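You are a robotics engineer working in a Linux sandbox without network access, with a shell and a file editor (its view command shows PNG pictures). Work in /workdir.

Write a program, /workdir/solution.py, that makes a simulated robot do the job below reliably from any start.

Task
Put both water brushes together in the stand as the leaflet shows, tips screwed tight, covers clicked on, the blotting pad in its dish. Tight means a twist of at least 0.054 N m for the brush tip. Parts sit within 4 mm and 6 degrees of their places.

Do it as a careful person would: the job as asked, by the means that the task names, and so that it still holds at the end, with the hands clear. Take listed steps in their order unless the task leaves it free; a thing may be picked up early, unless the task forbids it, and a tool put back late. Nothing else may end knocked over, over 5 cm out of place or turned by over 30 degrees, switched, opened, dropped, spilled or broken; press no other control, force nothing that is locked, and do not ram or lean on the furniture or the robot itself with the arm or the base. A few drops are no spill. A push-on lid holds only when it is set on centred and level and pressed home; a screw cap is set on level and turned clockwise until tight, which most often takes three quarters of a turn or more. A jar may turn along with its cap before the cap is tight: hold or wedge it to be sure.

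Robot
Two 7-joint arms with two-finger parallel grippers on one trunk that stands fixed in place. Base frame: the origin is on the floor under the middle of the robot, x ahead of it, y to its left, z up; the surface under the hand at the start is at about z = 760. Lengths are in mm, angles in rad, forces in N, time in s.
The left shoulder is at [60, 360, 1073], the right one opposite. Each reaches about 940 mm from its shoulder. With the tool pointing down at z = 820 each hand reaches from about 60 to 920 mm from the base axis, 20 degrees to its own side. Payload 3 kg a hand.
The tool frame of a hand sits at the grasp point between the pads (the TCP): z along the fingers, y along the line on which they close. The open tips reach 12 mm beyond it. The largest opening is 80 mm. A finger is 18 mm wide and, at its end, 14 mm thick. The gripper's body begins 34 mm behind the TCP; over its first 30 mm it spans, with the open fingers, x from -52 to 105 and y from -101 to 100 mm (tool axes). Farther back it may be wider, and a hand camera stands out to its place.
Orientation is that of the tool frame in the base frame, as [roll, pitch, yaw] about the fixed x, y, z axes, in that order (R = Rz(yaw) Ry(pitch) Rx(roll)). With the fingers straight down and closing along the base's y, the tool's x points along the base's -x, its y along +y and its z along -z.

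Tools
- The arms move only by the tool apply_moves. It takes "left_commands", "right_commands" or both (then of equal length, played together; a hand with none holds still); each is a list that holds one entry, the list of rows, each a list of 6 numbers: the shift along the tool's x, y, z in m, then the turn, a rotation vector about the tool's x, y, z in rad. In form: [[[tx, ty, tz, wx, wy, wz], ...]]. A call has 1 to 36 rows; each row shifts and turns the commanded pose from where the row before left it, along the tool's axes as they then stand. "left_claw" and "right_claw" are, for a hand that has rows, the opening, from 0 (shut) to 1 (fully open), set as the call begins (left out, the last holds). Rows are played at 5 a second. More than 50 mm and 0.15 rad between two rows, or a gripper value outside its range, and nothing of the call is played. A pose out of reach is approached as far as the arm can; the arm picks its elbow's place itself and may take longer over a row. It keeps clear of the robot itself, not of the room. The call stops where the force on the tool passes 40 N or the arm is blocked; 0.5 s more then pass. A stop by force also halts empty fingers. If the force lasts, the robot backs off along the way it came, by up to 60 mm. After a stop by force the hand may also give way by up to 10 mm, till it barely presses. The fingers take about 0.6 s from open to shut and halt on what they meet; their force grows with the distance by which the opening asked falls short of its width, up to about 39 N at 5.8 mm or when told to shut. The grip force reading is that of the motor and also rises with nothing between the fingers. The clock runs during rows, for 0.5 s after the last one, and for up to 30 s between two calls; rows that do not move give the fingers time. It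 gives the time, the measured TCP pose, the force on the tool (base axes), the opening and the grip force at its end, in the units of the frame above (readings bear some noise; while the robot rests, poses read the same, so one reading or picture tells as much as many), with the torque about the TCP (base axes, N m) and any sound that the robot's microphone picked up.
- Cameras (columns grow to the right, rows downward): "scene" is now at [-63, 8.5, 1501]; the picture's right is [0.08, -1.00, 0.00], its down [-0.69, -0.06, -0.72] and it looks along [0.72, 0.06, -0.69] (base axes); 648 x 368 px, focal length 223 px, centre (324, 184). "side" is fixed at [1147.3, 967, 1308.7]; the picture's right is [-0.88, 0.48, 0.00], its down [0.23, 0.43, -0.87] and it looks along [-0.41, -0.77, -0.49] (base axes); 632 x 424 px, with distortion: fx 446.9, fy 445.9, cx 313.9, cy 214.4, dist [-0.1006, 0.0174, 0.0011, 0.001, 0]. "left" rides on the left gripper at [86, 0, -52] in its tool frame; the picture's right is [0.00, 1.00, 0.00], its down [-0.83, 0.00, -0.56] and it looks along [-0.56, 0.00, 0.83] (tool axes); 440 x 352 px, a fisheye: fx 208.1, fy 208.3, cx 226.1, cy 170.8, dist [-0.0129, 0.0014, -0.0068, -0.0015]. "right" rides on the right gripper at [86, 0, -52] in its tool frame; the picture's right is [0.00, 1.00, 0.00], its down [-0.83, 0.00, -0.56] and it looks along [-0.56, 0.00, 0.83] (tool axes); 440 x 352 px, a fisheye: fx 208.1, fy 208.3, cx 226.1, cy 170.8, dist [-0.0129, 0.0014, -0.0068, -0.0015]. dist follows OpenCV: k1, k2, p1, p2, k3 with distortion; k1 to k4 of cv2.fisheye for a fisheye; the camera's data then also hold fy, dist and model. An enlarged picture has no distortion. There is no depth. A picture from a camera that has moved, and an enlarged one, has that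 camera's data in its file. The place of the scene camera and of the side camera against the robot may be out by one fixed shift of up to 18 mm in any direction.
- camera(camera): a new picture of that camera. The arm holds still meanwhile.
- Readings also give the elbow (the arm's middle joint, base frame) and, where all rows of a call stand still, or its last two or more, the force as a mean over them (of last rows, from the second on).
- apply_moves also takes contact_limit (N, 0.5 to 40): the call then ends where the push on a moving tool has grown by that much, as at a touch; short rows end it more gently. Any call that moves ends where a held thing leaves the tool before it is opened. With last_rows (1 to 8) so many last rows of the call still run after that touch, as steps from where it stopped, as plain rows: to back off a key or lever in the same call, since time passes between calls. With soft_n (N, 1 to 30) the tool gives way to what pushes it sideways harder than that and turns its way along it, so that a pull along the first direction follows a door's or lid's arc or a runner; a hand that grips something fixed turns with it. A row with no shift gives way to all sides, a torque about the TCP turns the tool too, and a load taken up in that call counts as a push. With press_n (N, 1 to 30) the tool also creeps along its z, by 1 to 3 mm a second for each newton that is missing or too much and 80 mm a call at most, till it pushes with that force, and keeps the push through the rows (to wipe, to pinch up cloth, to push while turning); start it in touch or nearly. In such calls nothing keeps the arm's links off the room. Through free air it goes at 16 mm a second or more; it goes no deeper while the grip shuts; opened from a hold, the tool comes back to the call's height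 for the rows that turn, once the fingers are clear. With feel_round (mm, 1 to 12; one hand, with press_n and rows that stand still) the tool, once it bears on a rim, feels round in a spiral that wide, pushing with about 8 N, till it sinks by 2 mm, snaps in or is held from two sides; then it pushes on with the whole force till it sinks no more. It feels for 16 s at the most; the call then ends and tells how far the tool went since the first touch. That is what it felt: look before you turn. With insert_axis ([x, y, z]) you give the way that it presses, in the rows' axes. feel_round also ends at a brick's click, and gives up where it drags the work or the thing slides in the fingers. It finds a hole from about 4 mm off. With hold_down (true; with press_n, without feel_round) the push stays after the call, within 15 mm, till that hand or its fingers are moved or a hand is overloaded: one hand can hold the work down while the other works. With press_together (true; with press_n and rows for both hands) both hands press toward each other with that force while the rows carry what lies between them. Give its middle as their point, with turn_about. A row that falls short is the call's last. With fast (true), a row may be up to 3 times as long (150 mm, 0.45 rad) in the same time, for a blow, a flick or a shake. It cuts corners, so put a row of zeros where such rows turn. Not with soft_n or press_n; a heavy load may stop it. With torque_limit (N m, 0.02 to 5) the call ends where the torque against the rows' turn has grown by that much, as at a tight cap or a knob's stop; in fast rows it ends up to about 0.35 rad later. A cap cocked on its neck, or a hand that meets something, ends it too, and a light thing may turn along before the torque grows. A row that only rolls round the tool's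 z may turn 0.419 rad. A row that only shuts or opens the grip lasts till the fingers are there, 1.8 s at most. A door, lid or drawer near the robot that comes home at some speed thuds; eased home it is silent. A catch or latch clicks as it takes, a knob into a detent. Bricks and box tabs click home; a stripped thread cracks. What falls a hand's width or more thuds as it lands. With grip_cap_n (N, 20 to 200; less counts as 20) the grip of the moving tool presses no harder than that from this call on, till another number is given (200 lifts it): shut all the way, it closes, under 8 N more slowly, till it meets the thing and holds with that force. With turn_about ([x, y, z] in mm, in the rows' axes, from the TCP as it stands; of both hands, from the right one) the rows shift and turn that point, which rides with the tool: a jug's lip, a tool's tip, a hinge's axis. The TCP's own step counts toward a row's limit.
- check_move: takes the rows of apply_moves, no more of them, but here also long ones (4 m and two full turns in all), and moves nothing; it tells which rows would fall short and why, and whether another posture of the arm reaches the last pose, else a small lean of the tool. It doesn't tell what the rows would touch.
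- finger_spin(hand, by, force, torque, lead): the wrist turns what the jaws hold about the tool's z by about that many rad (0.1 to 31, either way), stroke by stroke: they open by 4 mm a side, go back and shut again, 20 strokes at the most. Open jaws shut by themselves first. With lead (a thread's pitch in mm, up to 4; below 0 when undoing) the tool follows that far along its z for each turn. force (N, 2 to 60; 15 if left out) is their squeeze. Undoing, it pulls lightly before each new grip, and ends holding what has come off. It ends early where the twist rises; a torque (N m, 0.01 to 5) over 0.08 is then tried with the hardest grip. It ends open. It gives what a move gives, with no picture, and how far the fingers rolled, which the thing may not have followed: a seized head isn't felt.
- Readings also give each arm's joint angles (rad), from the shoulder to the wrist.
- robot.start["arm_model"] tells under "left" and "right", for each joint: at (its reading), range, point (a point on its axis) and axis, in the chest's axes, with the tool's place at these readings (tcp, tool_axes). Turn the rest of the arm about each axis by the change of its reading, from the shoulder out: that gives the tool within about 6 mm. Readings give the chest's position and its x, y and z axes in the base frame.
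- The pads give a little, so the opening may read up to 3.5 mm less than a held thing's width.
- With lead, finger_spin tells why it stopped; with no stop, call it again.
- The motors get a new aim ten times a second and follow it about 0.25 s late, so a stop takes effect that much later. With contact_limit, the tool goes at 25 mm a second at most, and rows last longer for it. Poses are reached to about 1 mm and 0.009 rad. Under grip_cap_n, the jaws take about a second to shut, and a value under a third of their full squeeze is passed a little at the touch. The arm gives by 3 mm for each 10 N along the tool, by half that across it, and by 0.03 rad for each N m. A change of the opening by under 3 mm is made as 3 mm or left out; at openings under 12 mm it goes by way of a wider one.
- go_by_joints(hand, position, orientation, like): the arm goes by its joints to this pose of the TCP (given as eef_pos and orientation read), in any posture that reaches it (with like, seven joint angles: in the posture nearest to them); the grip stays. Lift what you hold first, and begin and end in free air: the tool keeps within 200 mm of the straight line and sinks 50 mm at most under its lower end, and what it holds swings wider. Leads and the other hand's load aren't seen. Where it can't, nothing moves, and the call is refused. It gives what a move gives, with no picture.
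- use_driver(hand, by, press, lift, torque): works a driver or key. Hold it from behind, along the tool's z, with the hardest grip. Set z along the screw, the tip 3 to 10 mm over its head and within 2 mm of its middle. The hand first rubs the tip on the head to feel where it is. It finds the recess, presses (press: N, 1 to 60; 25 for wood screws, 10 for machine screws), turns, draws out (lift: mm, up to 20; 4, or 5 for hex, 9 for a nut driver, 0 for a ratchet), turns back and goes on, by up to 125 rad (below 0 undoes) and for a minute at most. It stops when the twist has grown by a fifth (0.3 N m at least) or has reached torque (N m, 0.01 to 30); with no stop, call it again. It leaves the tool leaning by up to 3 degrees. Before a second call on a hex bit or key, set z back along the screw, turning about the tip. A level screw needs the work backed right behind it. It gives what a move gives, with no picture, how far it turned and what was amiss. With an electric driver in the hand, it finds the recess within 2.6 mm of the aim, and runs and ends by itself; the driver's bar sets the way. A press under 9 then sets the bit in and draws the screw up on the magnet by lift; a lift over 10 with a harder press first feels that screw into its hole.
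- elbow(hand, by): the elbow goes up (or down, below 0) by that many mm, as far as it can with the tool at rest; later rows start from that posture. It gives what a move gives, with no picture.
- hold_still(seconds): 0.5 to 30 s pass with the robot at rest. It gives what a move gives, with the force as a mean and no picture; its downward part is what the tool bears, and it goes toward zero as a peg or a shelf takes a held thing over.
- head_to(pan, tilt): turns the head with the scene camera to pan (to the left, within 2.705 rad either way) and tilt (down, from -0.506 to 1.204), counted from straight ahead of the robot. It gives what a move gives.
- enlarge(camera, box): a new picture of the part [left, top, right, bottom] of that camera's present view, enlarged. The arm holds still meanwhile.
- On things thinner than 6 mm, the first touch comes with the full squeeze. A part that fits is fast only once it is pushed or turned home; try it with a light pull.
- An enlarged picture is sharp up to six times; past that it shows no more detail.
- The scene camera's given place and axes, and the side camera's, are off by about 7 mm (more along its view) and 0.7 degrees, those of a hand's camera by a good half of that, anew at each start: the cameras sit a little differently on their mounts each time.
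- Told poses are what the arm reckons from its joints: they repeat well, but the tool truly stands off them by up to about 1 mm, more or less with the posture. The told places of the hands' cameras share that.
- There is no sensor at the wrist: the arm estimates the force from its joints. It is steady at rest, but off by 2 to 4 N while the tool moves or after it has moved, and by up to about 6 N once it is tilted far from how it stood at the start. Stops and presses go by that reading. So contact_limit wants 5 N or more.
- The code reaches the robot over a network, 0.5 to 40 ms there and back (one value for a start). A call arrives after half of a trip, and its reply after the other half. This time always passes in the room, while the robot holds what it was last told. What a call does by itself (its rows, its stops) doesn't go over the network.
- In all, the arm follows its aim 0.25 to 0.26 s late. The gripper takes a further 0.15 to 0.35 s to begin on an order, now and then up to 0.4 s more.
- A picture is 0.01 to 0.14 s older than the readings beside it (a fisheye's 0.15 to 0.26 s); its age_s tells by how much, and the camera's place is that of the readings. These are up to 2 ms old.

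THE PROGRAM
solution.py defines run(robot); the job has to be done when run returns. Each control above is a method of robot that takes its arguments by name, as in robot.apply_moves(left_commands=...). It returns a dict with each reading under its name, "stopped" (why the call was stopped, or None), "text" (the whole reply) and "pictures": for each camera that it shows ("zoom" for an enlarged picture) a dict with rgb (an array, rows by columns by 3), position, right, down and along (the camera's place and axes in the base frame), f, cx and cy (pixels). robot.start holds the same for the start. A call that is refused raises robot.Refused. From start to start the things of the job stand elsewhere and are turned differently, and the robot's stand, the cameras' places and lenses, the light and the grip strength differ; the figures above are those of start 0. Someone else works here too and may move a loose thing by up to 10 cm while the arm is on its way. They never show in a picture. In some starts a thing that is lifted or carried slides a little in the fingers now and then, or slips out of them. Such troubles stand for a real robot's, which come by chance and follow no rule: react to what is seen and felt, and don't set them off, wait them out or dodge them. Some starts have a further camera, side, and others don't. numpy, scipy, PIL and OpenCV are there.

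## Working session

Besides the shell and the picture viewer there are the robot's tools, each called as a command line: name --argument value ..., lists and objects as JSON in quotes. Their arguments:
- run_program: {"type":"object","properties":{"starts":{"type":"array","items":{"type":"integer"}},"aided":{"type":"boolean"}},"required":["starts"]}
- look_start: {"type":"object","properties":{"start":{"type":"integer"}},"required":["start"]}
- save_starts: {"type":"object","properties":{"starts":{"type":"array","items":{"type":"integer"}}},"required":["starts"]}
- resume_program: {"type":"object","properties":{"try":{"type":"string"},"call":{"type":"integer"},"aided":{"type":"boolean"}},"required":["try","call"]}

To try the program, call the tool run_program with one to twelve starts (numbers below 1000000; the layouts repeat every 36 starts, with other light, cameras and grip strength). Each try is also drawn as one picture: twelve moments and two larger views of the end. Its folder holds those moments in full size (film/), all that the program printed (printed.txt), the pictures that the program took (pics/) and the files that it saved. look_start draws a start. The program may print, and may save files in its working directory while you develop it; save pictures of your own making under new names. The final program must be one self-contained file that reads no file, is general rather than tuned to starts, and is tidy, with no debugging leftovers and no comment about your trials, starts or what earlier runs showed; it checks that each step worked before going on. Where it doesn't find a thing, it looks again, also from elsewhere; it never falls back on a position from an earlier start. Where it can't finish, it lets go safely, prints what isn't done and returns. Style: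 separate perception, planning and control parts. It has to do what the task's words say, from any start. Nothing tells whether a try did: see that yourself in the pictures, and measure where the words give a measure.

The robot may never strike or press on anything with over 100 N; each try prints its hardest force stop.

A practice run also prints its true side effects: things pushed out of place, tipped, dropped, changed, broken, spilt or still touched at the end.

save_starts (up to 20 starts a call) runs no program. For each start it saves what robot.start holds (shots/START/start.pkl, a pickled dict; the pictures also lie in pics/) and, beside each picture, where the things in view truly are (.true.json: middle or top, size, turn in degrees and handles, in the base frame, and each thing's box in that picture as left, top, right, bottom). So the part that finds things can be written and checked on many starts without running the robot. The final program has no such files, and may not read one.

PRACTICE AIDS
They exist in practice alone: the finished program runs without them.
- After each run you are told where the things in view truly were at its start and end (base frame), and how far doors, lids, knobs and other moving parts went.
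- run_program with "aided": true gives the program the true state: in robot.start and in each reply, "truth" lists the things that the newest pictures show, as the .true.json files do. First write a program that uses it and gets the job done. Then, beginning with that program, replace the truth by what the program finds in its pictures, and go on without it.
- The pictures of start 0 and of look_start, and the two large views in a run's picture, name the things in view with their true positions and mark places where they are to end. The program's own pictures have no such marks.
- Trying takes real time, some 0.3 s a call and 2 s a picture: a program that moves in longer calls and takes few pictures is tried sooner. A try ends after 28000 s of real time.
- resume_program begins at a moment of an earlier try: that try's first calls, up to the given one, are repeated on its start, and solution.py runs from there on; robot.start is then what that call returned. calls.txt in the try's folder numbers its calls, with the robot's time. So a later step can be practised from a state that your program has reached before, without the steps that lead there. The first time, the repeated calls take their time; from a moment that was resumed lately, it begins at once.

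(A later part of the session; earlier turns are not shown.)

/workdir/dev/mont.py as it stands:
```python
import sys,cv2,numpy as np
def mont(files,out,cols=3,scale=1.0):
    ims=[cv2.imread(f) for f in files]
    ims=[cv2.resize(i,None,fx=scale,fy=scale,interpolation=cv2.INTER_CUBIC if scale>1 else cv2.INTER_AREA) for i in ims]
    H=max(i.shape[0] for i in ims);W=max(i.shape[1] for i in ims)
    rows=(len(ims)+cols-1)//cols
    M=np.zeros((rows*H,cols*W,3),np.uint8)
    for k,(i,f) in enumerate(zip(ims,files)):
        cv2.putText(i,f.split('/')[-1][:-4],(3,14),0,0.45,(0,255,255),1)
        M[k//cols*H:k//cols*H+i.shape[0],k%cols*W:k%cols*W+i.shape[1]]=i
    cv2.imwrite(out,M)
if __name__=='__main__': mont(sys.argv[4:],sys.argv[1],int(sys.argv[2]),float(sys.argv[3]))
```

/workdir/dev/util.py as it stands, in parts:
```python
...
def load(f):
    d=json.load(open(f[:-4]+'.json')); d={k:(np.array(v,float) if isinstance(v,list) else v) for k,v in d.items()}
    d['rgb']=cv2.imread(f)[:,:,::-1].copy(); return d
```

View /tmp/m.png

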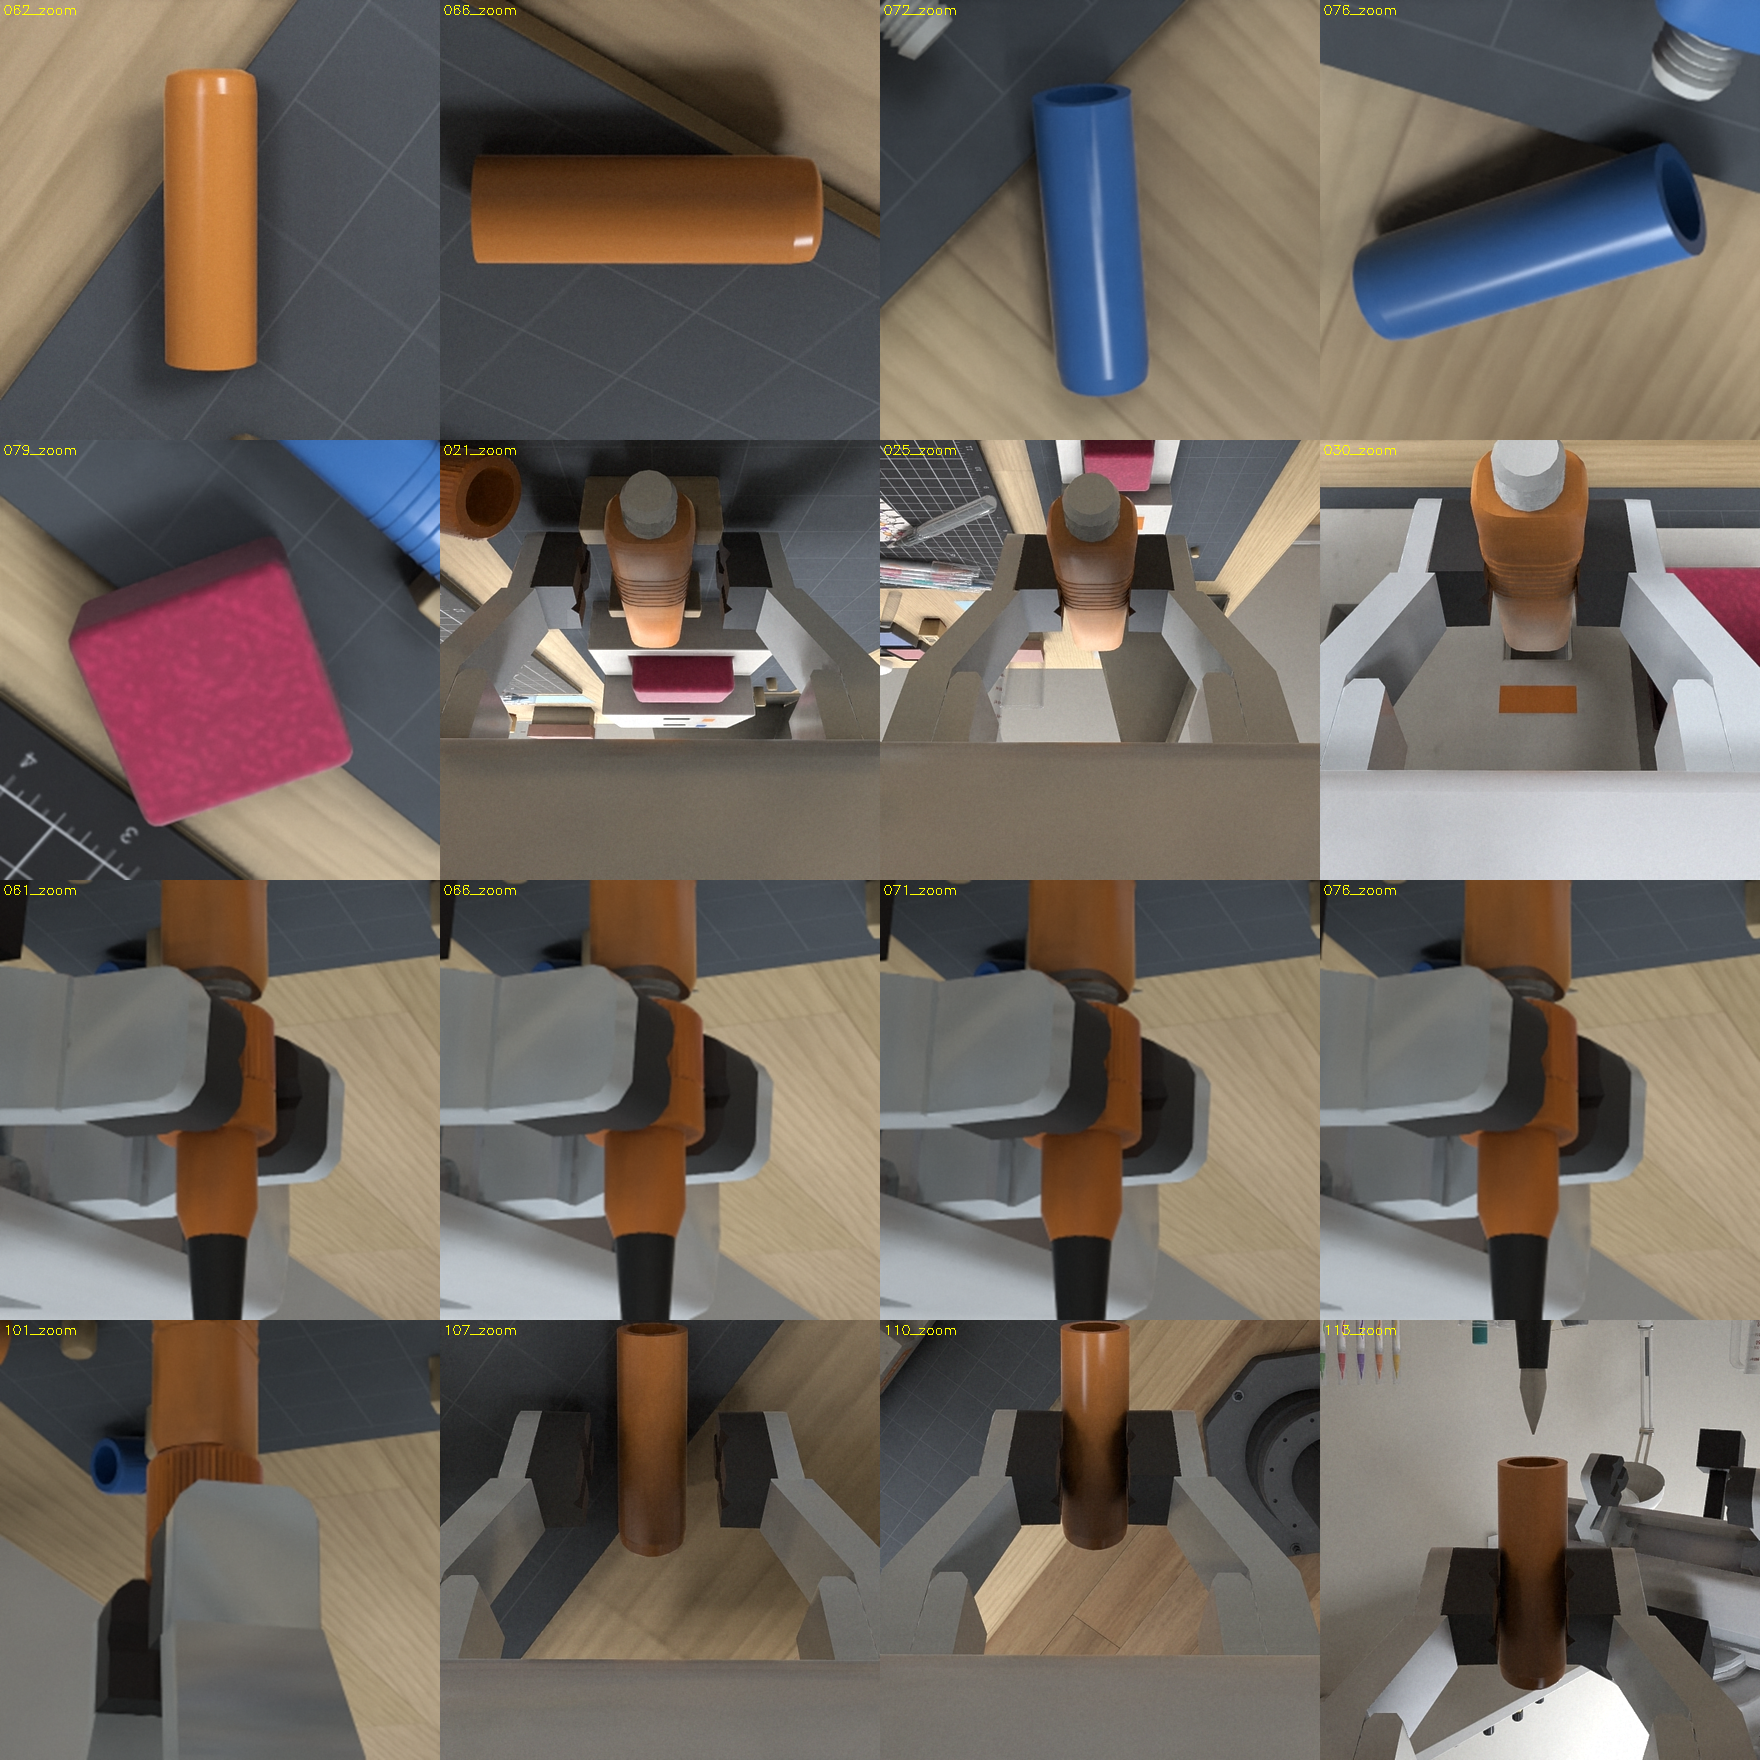

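```bash
cd /workdir; for r in 003 004 005 007 008 009 010 011 012 013; do echo $r $(ls runs/${r}_start0/pics | grep png | tr '\n' ' '); done; python3 dev/mont.py /tmp/m.png 4 1.0 $(ls runs/009_start0/pics/*zoom.png | head -8) ; grep -n -i "spin" runs/01[345]_start0/calls.txt | cut -c1-250 | head; cat runs/013_start0/printed.txt | cut -c1-330 | tail -22
```

```text
003 000_left.png 000_right.png 000_scene.png 000_side.png 005_scene.png 007_scene.png 008_zoom.png
004 000_left.png 000_right.png 000_scene.png 000_side.png 005_zoom.png 007_zoom.png 010_left.png 011_zoom.png 012_zoom.png 013_zoom.png 014_zoom.png 015_zoom.png 019_right.png 020_zoom.png 022_right.png 023_zoom.png 025_right.png 026_zoom.png 028_right.png 029_zoom.png
005 000_left.png 000_right.png 000_scene.png 000_side.png 002_zoom.png 003_zoom.png 005_left.png 006_zoom.png 009_zoom.png 011_zoom.png 012_zoom.png 016_zoom.png 017_zoom.png 019_zoom.png
007 000_left.png 000_right.png 000_scene.png 000_side.png 007_zoom.png 010_zoom.png 015_zoom.png
008 021_zoom.png 025_zoom.png 030_zoom.png 031_zoom.png 032_zoom.png 034_zoom.png
009 038_zoom.png 041_zoom.png 046_zoom.png 050_zoom.png 055_zoom.png 056_zoom.png 057_zoom.png
010 058_zoom.png 061_zoom.png 063_zoom.png 069_zoom.png 070_zoom.png
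011 061_zoom.png
012 061_zoom.png 066_zoom.png 071_zoom.png 076_zoom.png 081_zoom.png 086_zoom.png
013 068_zoom.png 070_zoom.png 076_zoom.png 077_zoom.png
runs/014_start0/calls.txt:56:56 125.8 s finger_spin
runs/014_start0/calls.txt:58:58 155.9 s finger_spin
runs/014_start0/calls.txt:60:60 185.9 s finger_spin
runs/014_start0/calls.txt:62:62 198.5 s finger_spin
runs/015_start0/calls.txt:56:56 125.8 s finger_spin
runs/015_start0/calls.txt:58:58 155.9 s finger_spin
runs/015_start0/calls.txt:60:60 185.9 s finger_spin
runs/015_start0/calls.txt:62:62 198.5 s finger_spin
runs/015_start0/calls.txt:63:63 210.6 s finger_spin
runs/015_start0/calls.txt:65:65 222.7 s finger_spin
grip r t 83.2 [725.7  29.5 873.8] err [-1.2 -0.2  0.1] [0.47 0.11 0.07] F [0.6, 3.4, 2.6] w 27.7 0.0 
  T brush barrel [730.0, 30.0, 821.0] 93.0 0 [774.0, 869.0]
  T brush tip [730.0, 30.0, 893.0] -169.0 0 [865.0, 922.0]
 r t 84.6 [665.6  19.2 889.5] err [-1.14  0.01 -0.16] [ 0.49  0.17 -0.15] F [0.2, 1.9, 1.9] w 27.7 0.1 
  T brush barrel [730.0, 30.0, 821.0] 93.0 0 [774.0, 869.0]
  T brush tip [730.0, 30.0, 893.0] -169.0 0 [865.0, 922.0]
jump r t 89.0 [730.6  10.  979.3] err [0.4  0.05 0.3 ] [-0.09  0.23 -0.09] F [-0.4, 1.1, -0.3] w 27.7 0.1 
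   q [ 0.61  0.82 -0.17  1.07  0.13  1.25  0.45] [-0.01  0.    0.02 -0.01 -0.02  0.01  0.01]
 r t 90.3 [729.7  29.9 938.6] err [-0.5  -0.05 -0.4 ] [-0.09  0.11 -0.02] F [1.2, -0.5, 0.7] w 27.7 0.1 
STOP stopped in row 20 (right hand): the force on the tool changed by as mu
 r t 94.8 [730.1  30.4 887.3] err [-0.1   0.45  8.3 ] [-0.09  0.11 -0.02] F [-0.3, 0.9, 3.6] w 27.7 0.0 
  T brush barrel [729.0, 30.0, 821.0] 93.0 0 [774.0, 869.0]
  T brush tip [729.0, 30.0, 893.0] -169.0 0 [865.0, 922.0]
```

View /tmp/m.png

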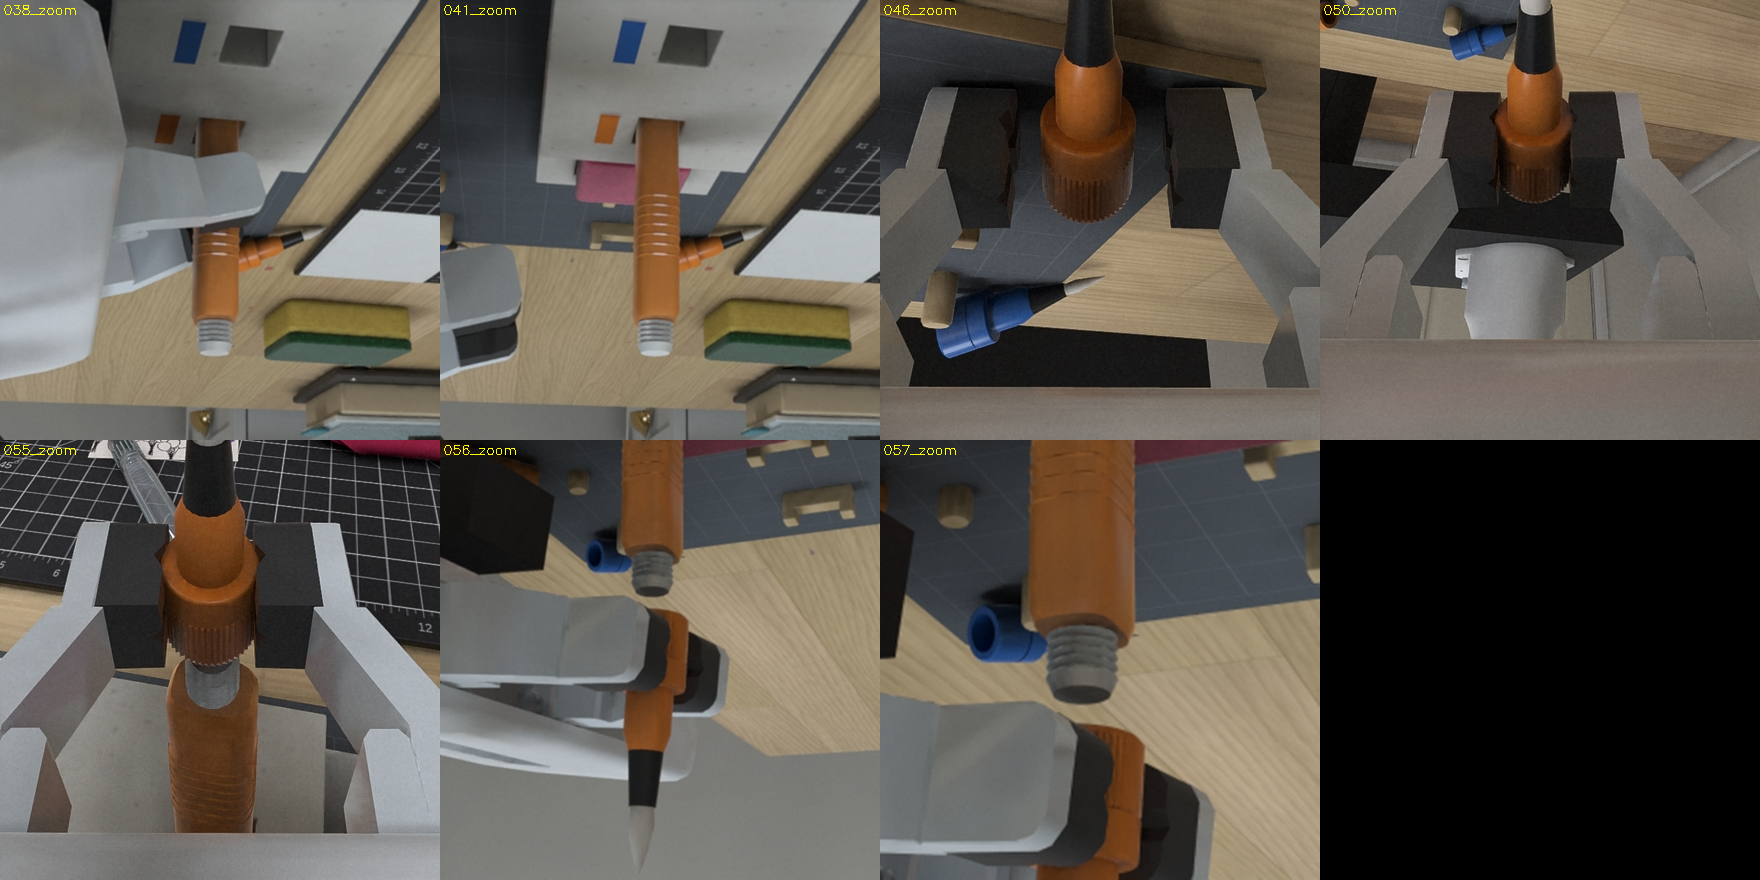

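```bash
cd /workdir; python3 dev/mont.py /tmp/m.png 2 1.3 runs/003_start0/pics/007_scene.png runs/003_start0/pics/008_zoom.png runs/004_start0/pics/005_zoom.png runs/004_start0/pics/007_zoom.png shots/4/pics/000_side.png shots/19/pics/000_scene.png; cat runs/014_start0/printed.txt | cut -c1-400 | head -12; python3 - <<E
import json
for s in range(36):
    T={}
    for c in ['scene','side','left','right']:
        for t in json.load(open(f'shots/{s}/pics/000_{c}.true.json'))['things']: T[t['name']]=t
    if 'water brush leaflet' in T and 'brush stand' in T:
        l=T['water brush leaflet'];b=T['brush stand']['centre']
        print(s,l['centre'][0]-b[0],l['centre'][1]-b[1],l['yaw'],l['size'],end=' | ')
E
```

```text
 r t 95.9 [729.5  29.6 888.8] err [-0.3 -0.4 -0.5] [0. 0. 0.] F [0.5, 0.3, -0.3] w 27.7 0.0 
spin r t 125.8 [729.5  29.9 887.9] err [0. 0. 0.] [0. 0. 0.] F [-1.0, 0.8, 1.0] w 24.9 0.0 ['fingers rolled: 6.283', 'strokes: 3']
[-0.03, -0.23, -0.04] None
  T brush barrel [730.0, 30.0, 821.0] 84.0 0 [774.0, 869.0]
  T brush tip [730.0, 30.0, 892.0] -164.0 0 [863.0, 920.0]
  T brush stand [730.0, 27.0, 783.0] -90.0 0 [766.0, 800.0]
spin r t 155.9 [729.8  30.2 886.6] err [0. 0. 0.] [0. 0. 0.] F [0.5, 0.8, 2.7] w 24.4 0.1 ['fingers rolled: 6.283', 'strokes: 3']
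[-0.36, 0.01, -0.11] None
  T brush barrel [730.0, 30.0, 821.0] 84.0 0 [774.0, 869.0]
  T brush tip [730.0, 30.0, 890.0] -161.0 0 [862.0, 919.0]
  T brush stand [730.0, 27.0, 783.0] -90.0 0 [766.0, 800.0]
spin r t 185.9 [728.8  29.2 885.3] err [0. 0. 0.] [0. 0. 0.] F [0.4, 0.3, 0.1] w 24.6 0.0 ['fingers rolled: 6.283', 'strokes: 3']
0 -62.0 501.0 -89.0 [420.0, 193.0, 265.0] | 1 -28.0 460.0 -88.0 [420.0, 193.0, 265.0] | 3 -47.0 477.0 -91.0 [420.0, 193.0, 265.0] | 4 -27.0 500.0 -86.0 [420.0, 193.0, 265.0] | 5 -21.0 487.0 -91.0 [420.0, 193.0, 265.0] | 7 -60.0 501.0 -91.0 [420.0, 193.0, 265.0] | 8 -55.0 507.0 -91.0 [420.0, 193.0, 265.0] | 9 -50.0 469.0 -95.0 [420.0, 193.0, 265.0] | 10 -37.0 494.0 -85.0 [420.0, 193.0, 265.0] | 11 -37.0 493.0 -83.0 [420.0, 193.0, 265.0] | 13 -25.0 491.0 -88.0 [420.0, 193.0, 265.0] | 14 -7.0 516.0 -90.0 [420.0, 193.0, 265.0] | 15 -68.0 477.0 -90.0 [420.0, 193.0, 265.0] | 17 -34.0 485.0 -88.0 [420.0, 193.0, 265.0] | 18 -50.0 509.0 -86.0 [420.0, 193.0, 265.0] | 19 -33.0 513.0 -87.0 [420.0, 193.0, 265.0] | 20 -34.0 464.0 -93.0 [420.0, 193.0, 265.0] | 21 -53.0 471.0 -90.0 [420.0, 193.0, 265.0] | 22 -56.0 500.0 -91.0 [420.0, 193.0, 265.0] | 23 -31.0 527.0 -91.0 [420.0, 193.0, 265.0] | 24 -43.0 522.0 -92.0 [420.0, 193.0, 265.0] | 25 -18.0 519.0 -88.0 [420.0, 193.0, 265.0] | 27 -57.0 457.0 -88.0 [420.0, 193.0, 265.0] | 28 -43.0 530.0 -91.0 [420.0, 193.0, 265.0] | 29 -37.0 519.0 -84.0 [420.0, 193.0, 265.0] | 30 -51.0 505.0 -93.0 [420.0, 193.0, 265.0] | 31 -47.0 487.0 -90.0 [420.0, 193.0, 265.0] | 33 -52.0 469.0 -86.0 [420.0, 193.0, 265.0] | 35 -31.0 483.0 -92.0 [420.0, 193.0, 265.0] | 
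```

View /tmp/m.png

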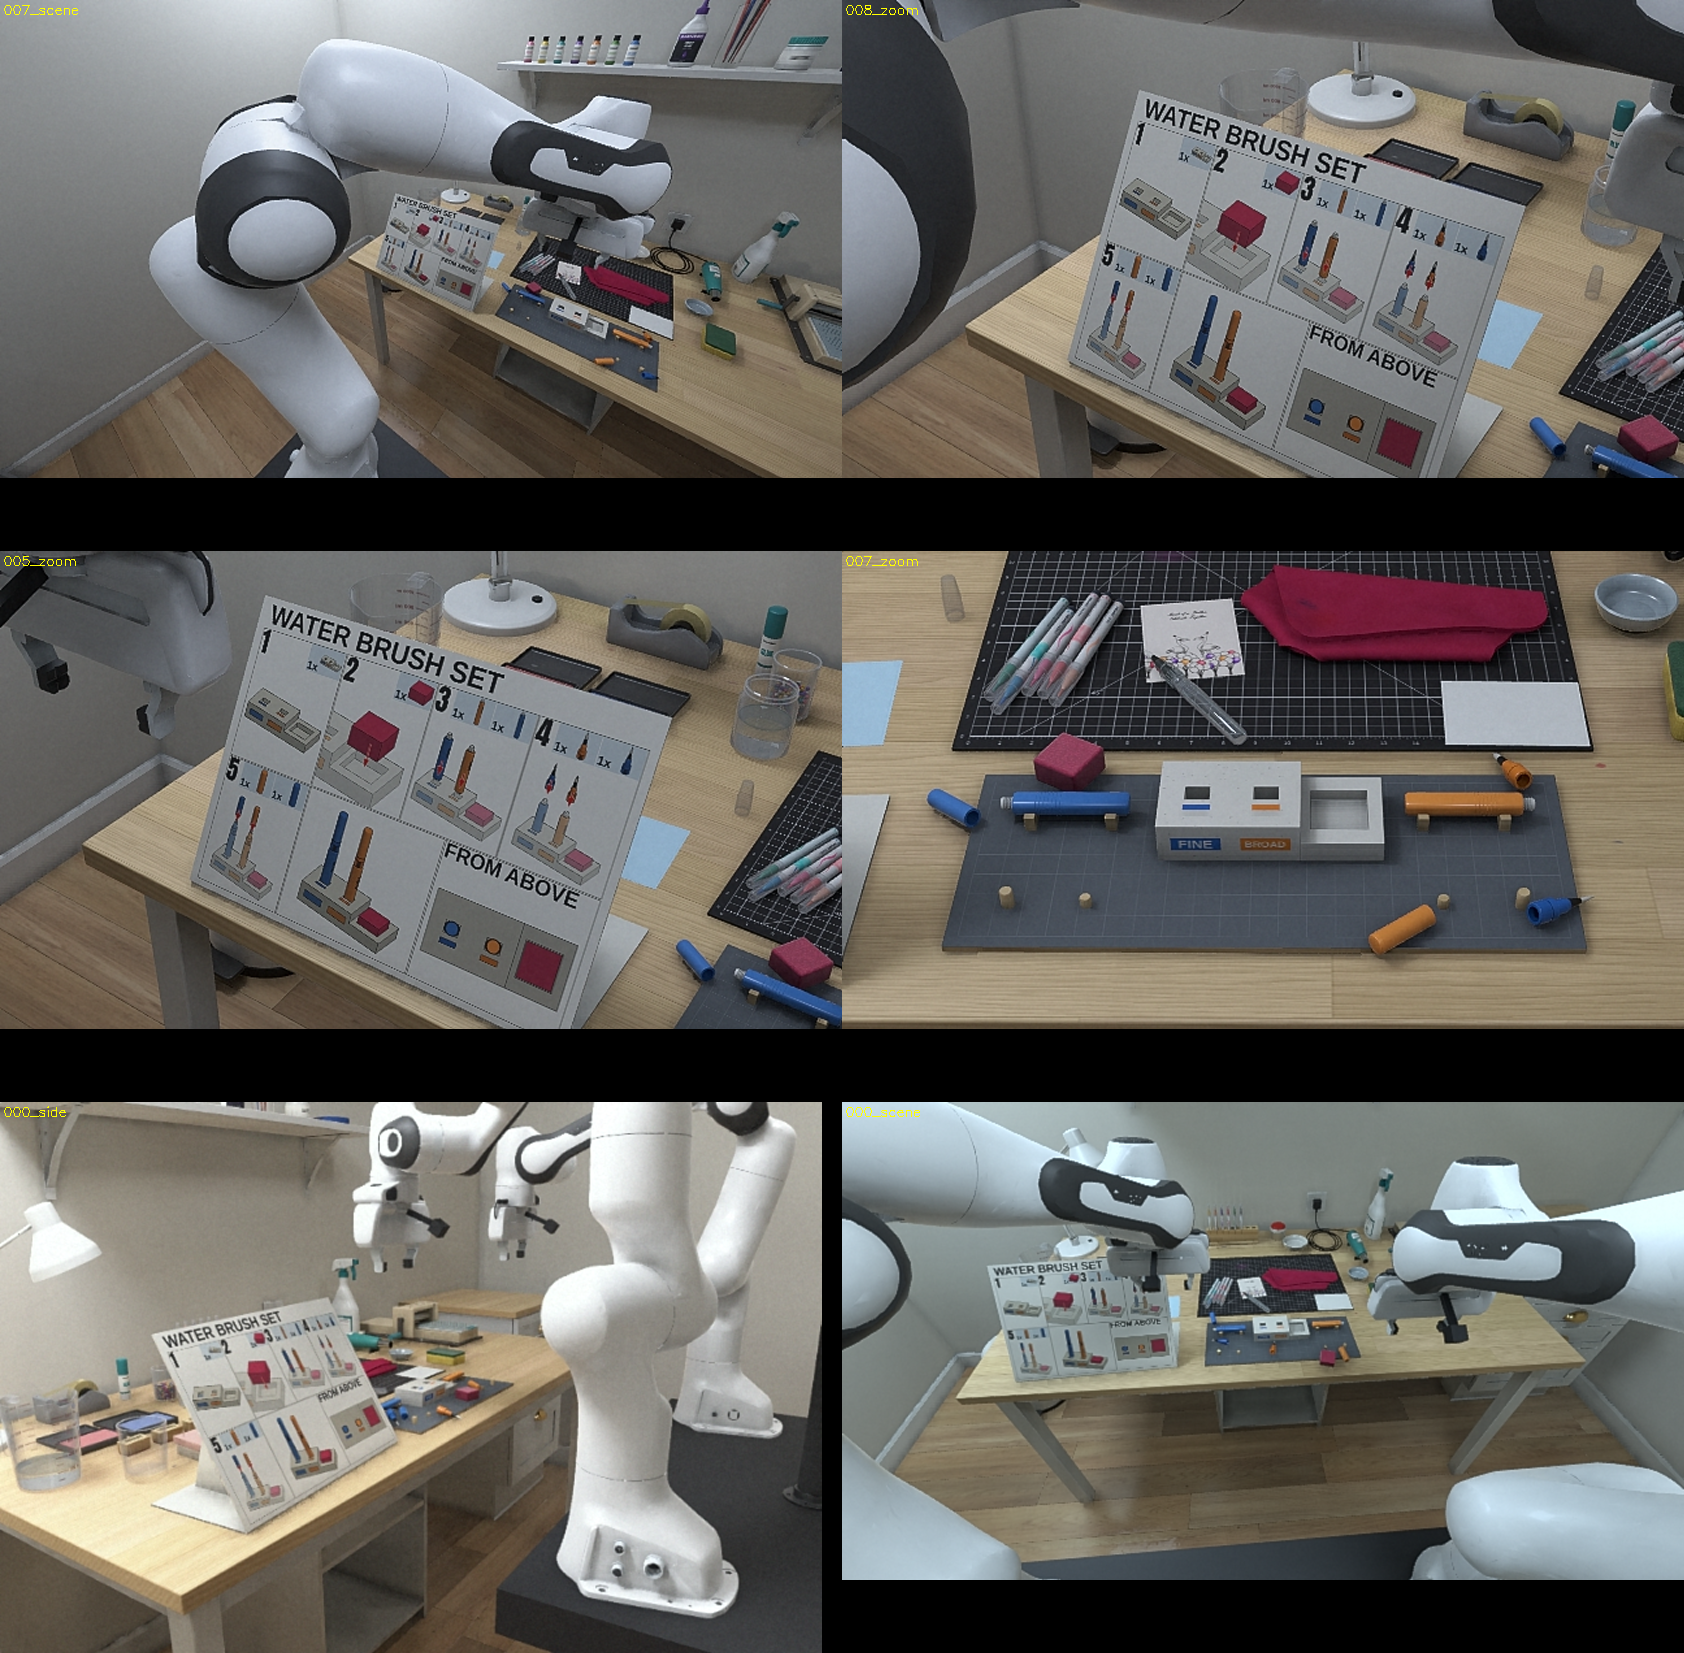

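```bash
mkdir -p /workdir/dev/src && cd /workdir/dev/src && cat > a_geometry.py <<'E'
"""Puts two water brushes together in their stand and the blotting pad in its dish.

Lengths are in mm and angles in rad. A pose is a 4 x 4 matrix in the base frame unless its name
says otherwise. The parts of the file: geometry, models of the things, perception, planning,
control, and the job itself.
"""
import itertools
import math
from dataclasses import dataclass

import cv2
import numpy as np
from scipy.ndimage import map_coordinates
from scipy.optimize import least_squares
from scipy.spatial.transform import Rotation

# ======================================================================================
# Geometry
# ======================================================================================

X, Y, Z = np.eye(3)
DEG = math.pi / 180


def unit(vector):
    vector = np.asarray(vector, float)
    return vector / np.linalg.norm(vector, axis=-1, keepdims=True)


def turn(vector):
    """The rotation matrix of a rotation vector."""
    return cv2.Rodrigues(np.array(vector, float))[0]


def turn_vector(rotation):
    return Rotation.from_matrix(rotation).as_rotvec()


def pose(position=(0, 0, 0), rotation=np.eye(3)):
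    result = np.eye(4)
    result[:3, :3], result[:3, 3] = rotation, position
    return result


def inverse(frame):
    return pose(-frame[:3, 3] @ frame[:3, :3], frame[:3, :3].T)


def transform(frame, points):
    return np.asarray(points, float) @ frame[:3, :3].T + frame[:3, 3]


def shifted(frame, shift):
    """The pose moved along the base axes."""
    return pose(frame[:3, 3] + shift, frame[:3, :3])


def nudged(frame, step, pivot=np.zeros(3)):
    """The pose shifted by step[:3] and turned by step[3:] about a pivot, in its own axes."""
    rotation = turn(step[3:])
    return frame @ pose(step[:3] + pivot - rotation @ pivot, rotation)


def axes(z, x):
    """The rotation with this z axis whose x axis lies nearest to x."""
    z = unit(z)
    y = unit(np.cross(z, x))
    return np.column_stack([np.cross(y, z), y, z])


def level(heading):
    """The horizontal unit vector of a heading."""
    return np.array([math.cos(heading), math.sin(heading), 0.0])


def heading_of(vector):
    return math.atan2(vector[1], vector[0])


def angle_between(first, second):
    return math.acos(np.clip(unit(first) @ unit(second), -1, 1))


def difference(first, second):
    """The distance and the angle between two poses."""
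    return (np.linalg.norm(first[:3, 3] - second[:3, 3]),
            np.linalg.norm(turn_vector(first[:3, :3].T @ second[:3, :3])))


def between(first, second, share):
    rotation = first[:3, :3] @ turn(share * turn_vector(first[:3, :3].T @ second[:3, :3]))
    return pose((1 - share) * first[:3, 3] + share * second[:3, 3], rotation)


def corners(low, high):
    return np.array(list(itertools.product(*zip(low, high))), float)


def box_surface(low, high, spacing):
    """Points spread over the faces of a box."""
    ticks = [np.linspace(a, b, max(2, math.ceil((b - a) / spacing) + 1)) for a, b in zip(low, high)]
    points = np.array(list(itertools.product(*ticks)))
    return points[(np.isclose(points, low) | np.isclose(points, high)).any(axis=1)]


class Trouble(Exception):
    """A step did not work out."""


E
cd /workdir; cat runs/006_start0/pics/004_zoom.json; echo; cat runs/004_start0/pics/007_zoom.json; echo; python3 - <<E
import pickle
s=pickle.load(open('shots/3/start.pkl','rb'))
print(s.keys()); print({k:v for k,v in s['pictures']['left'].items() if k!='rgb'}); print({k:v for k,v in s['pictures']['scene'].items() if k!='rgb'})
E
cat runs/004_start0/pics/005_zoom.json; cat runs/016_start0/calls.txt | tail -5
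```

```text
{"position": [600.4, 26.5, 979.3], "right": [0.0004, 1.0, -0.0034], "down": [0.8283, 0.0015, 0.5604], "along": [0.5604, -0.0031, -0.8283], "f": 471.7, "cx": 220.2, "cy": 220.8, "age_s": 0.227}
{"position": [-62.4, 0.0, 1501.4], "right": [0.0001, -1.0, 0.0], "down": [-0.6871, 0.0, -0.7266], "along": [0.7266, 0.0, -0.6871], "f": 1093.0, "cx": 343.6, "cy": 215.9, "age_s": 0.028}
dict_keys(['stopped', 'text', 'time', 'left_eef_pos', 'left_orientation', 'left_wrist_force', 'left_torque', 'left_gripper_width', 'left_gripper_force', 'left_joint angles', 'left_elbow', 'right_eef_pos', 'right_orientation', 'right_wrist_force', 'right_torque', 'right_gripper_width', 'right_gripper_force', 'right_joint angles', 'right_elbow', 'chest position', 'chest axes', 'head pan, tilt', 'pictures', 'arm_model'])
{'position': array([ 479.2,  283.9, 1137.8]), 'right': array([1.e-04, 1.e+00, 3.e-04]), 'down': array([ 8.270e-01, -3.000e-04,  5.621e-01]), 'along': array([ 5.621e-01,  2.000e-04, -8.270e-01]), 'f': 208.1, 'cx': 226.1, 'cy': 170.8, 'fy': 208.3, 'dist': array([-0.0129,  0.0014, -0.0068, -0.0015]), 'model': 'fisheye', 'age_s': 0.205}
{'position': array([ -63.1,   17.5, 1502.8]), 'right': array([ 0.1716, -0.9852,  0.    ]), 'down': array([-0.6666, -0.1161, -0.7363]), 'along': array([ 0.7254,  0.1263, -0.6767]), 'f': 249.1, 'cx': 324.0, 'cy': 184.0, 'age_s': 0.029}
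{"position": [-73.4, 62.2, 1517.9], "right": [0.566, -0.8244, 0.0], "down": [-0.4668, -0.3205, -0.8242], "along": [0.6795, 0.4665, -0.5662], "f": 862.9, "cx": 281.4, "cy": 170.4, "age_s": 0.054}79 247.0 s apply_moves
80 247.1 s enlarge
81 247.1 s enlarge
82 252.4 s apply_moves
83 252.5 s enlarge
```

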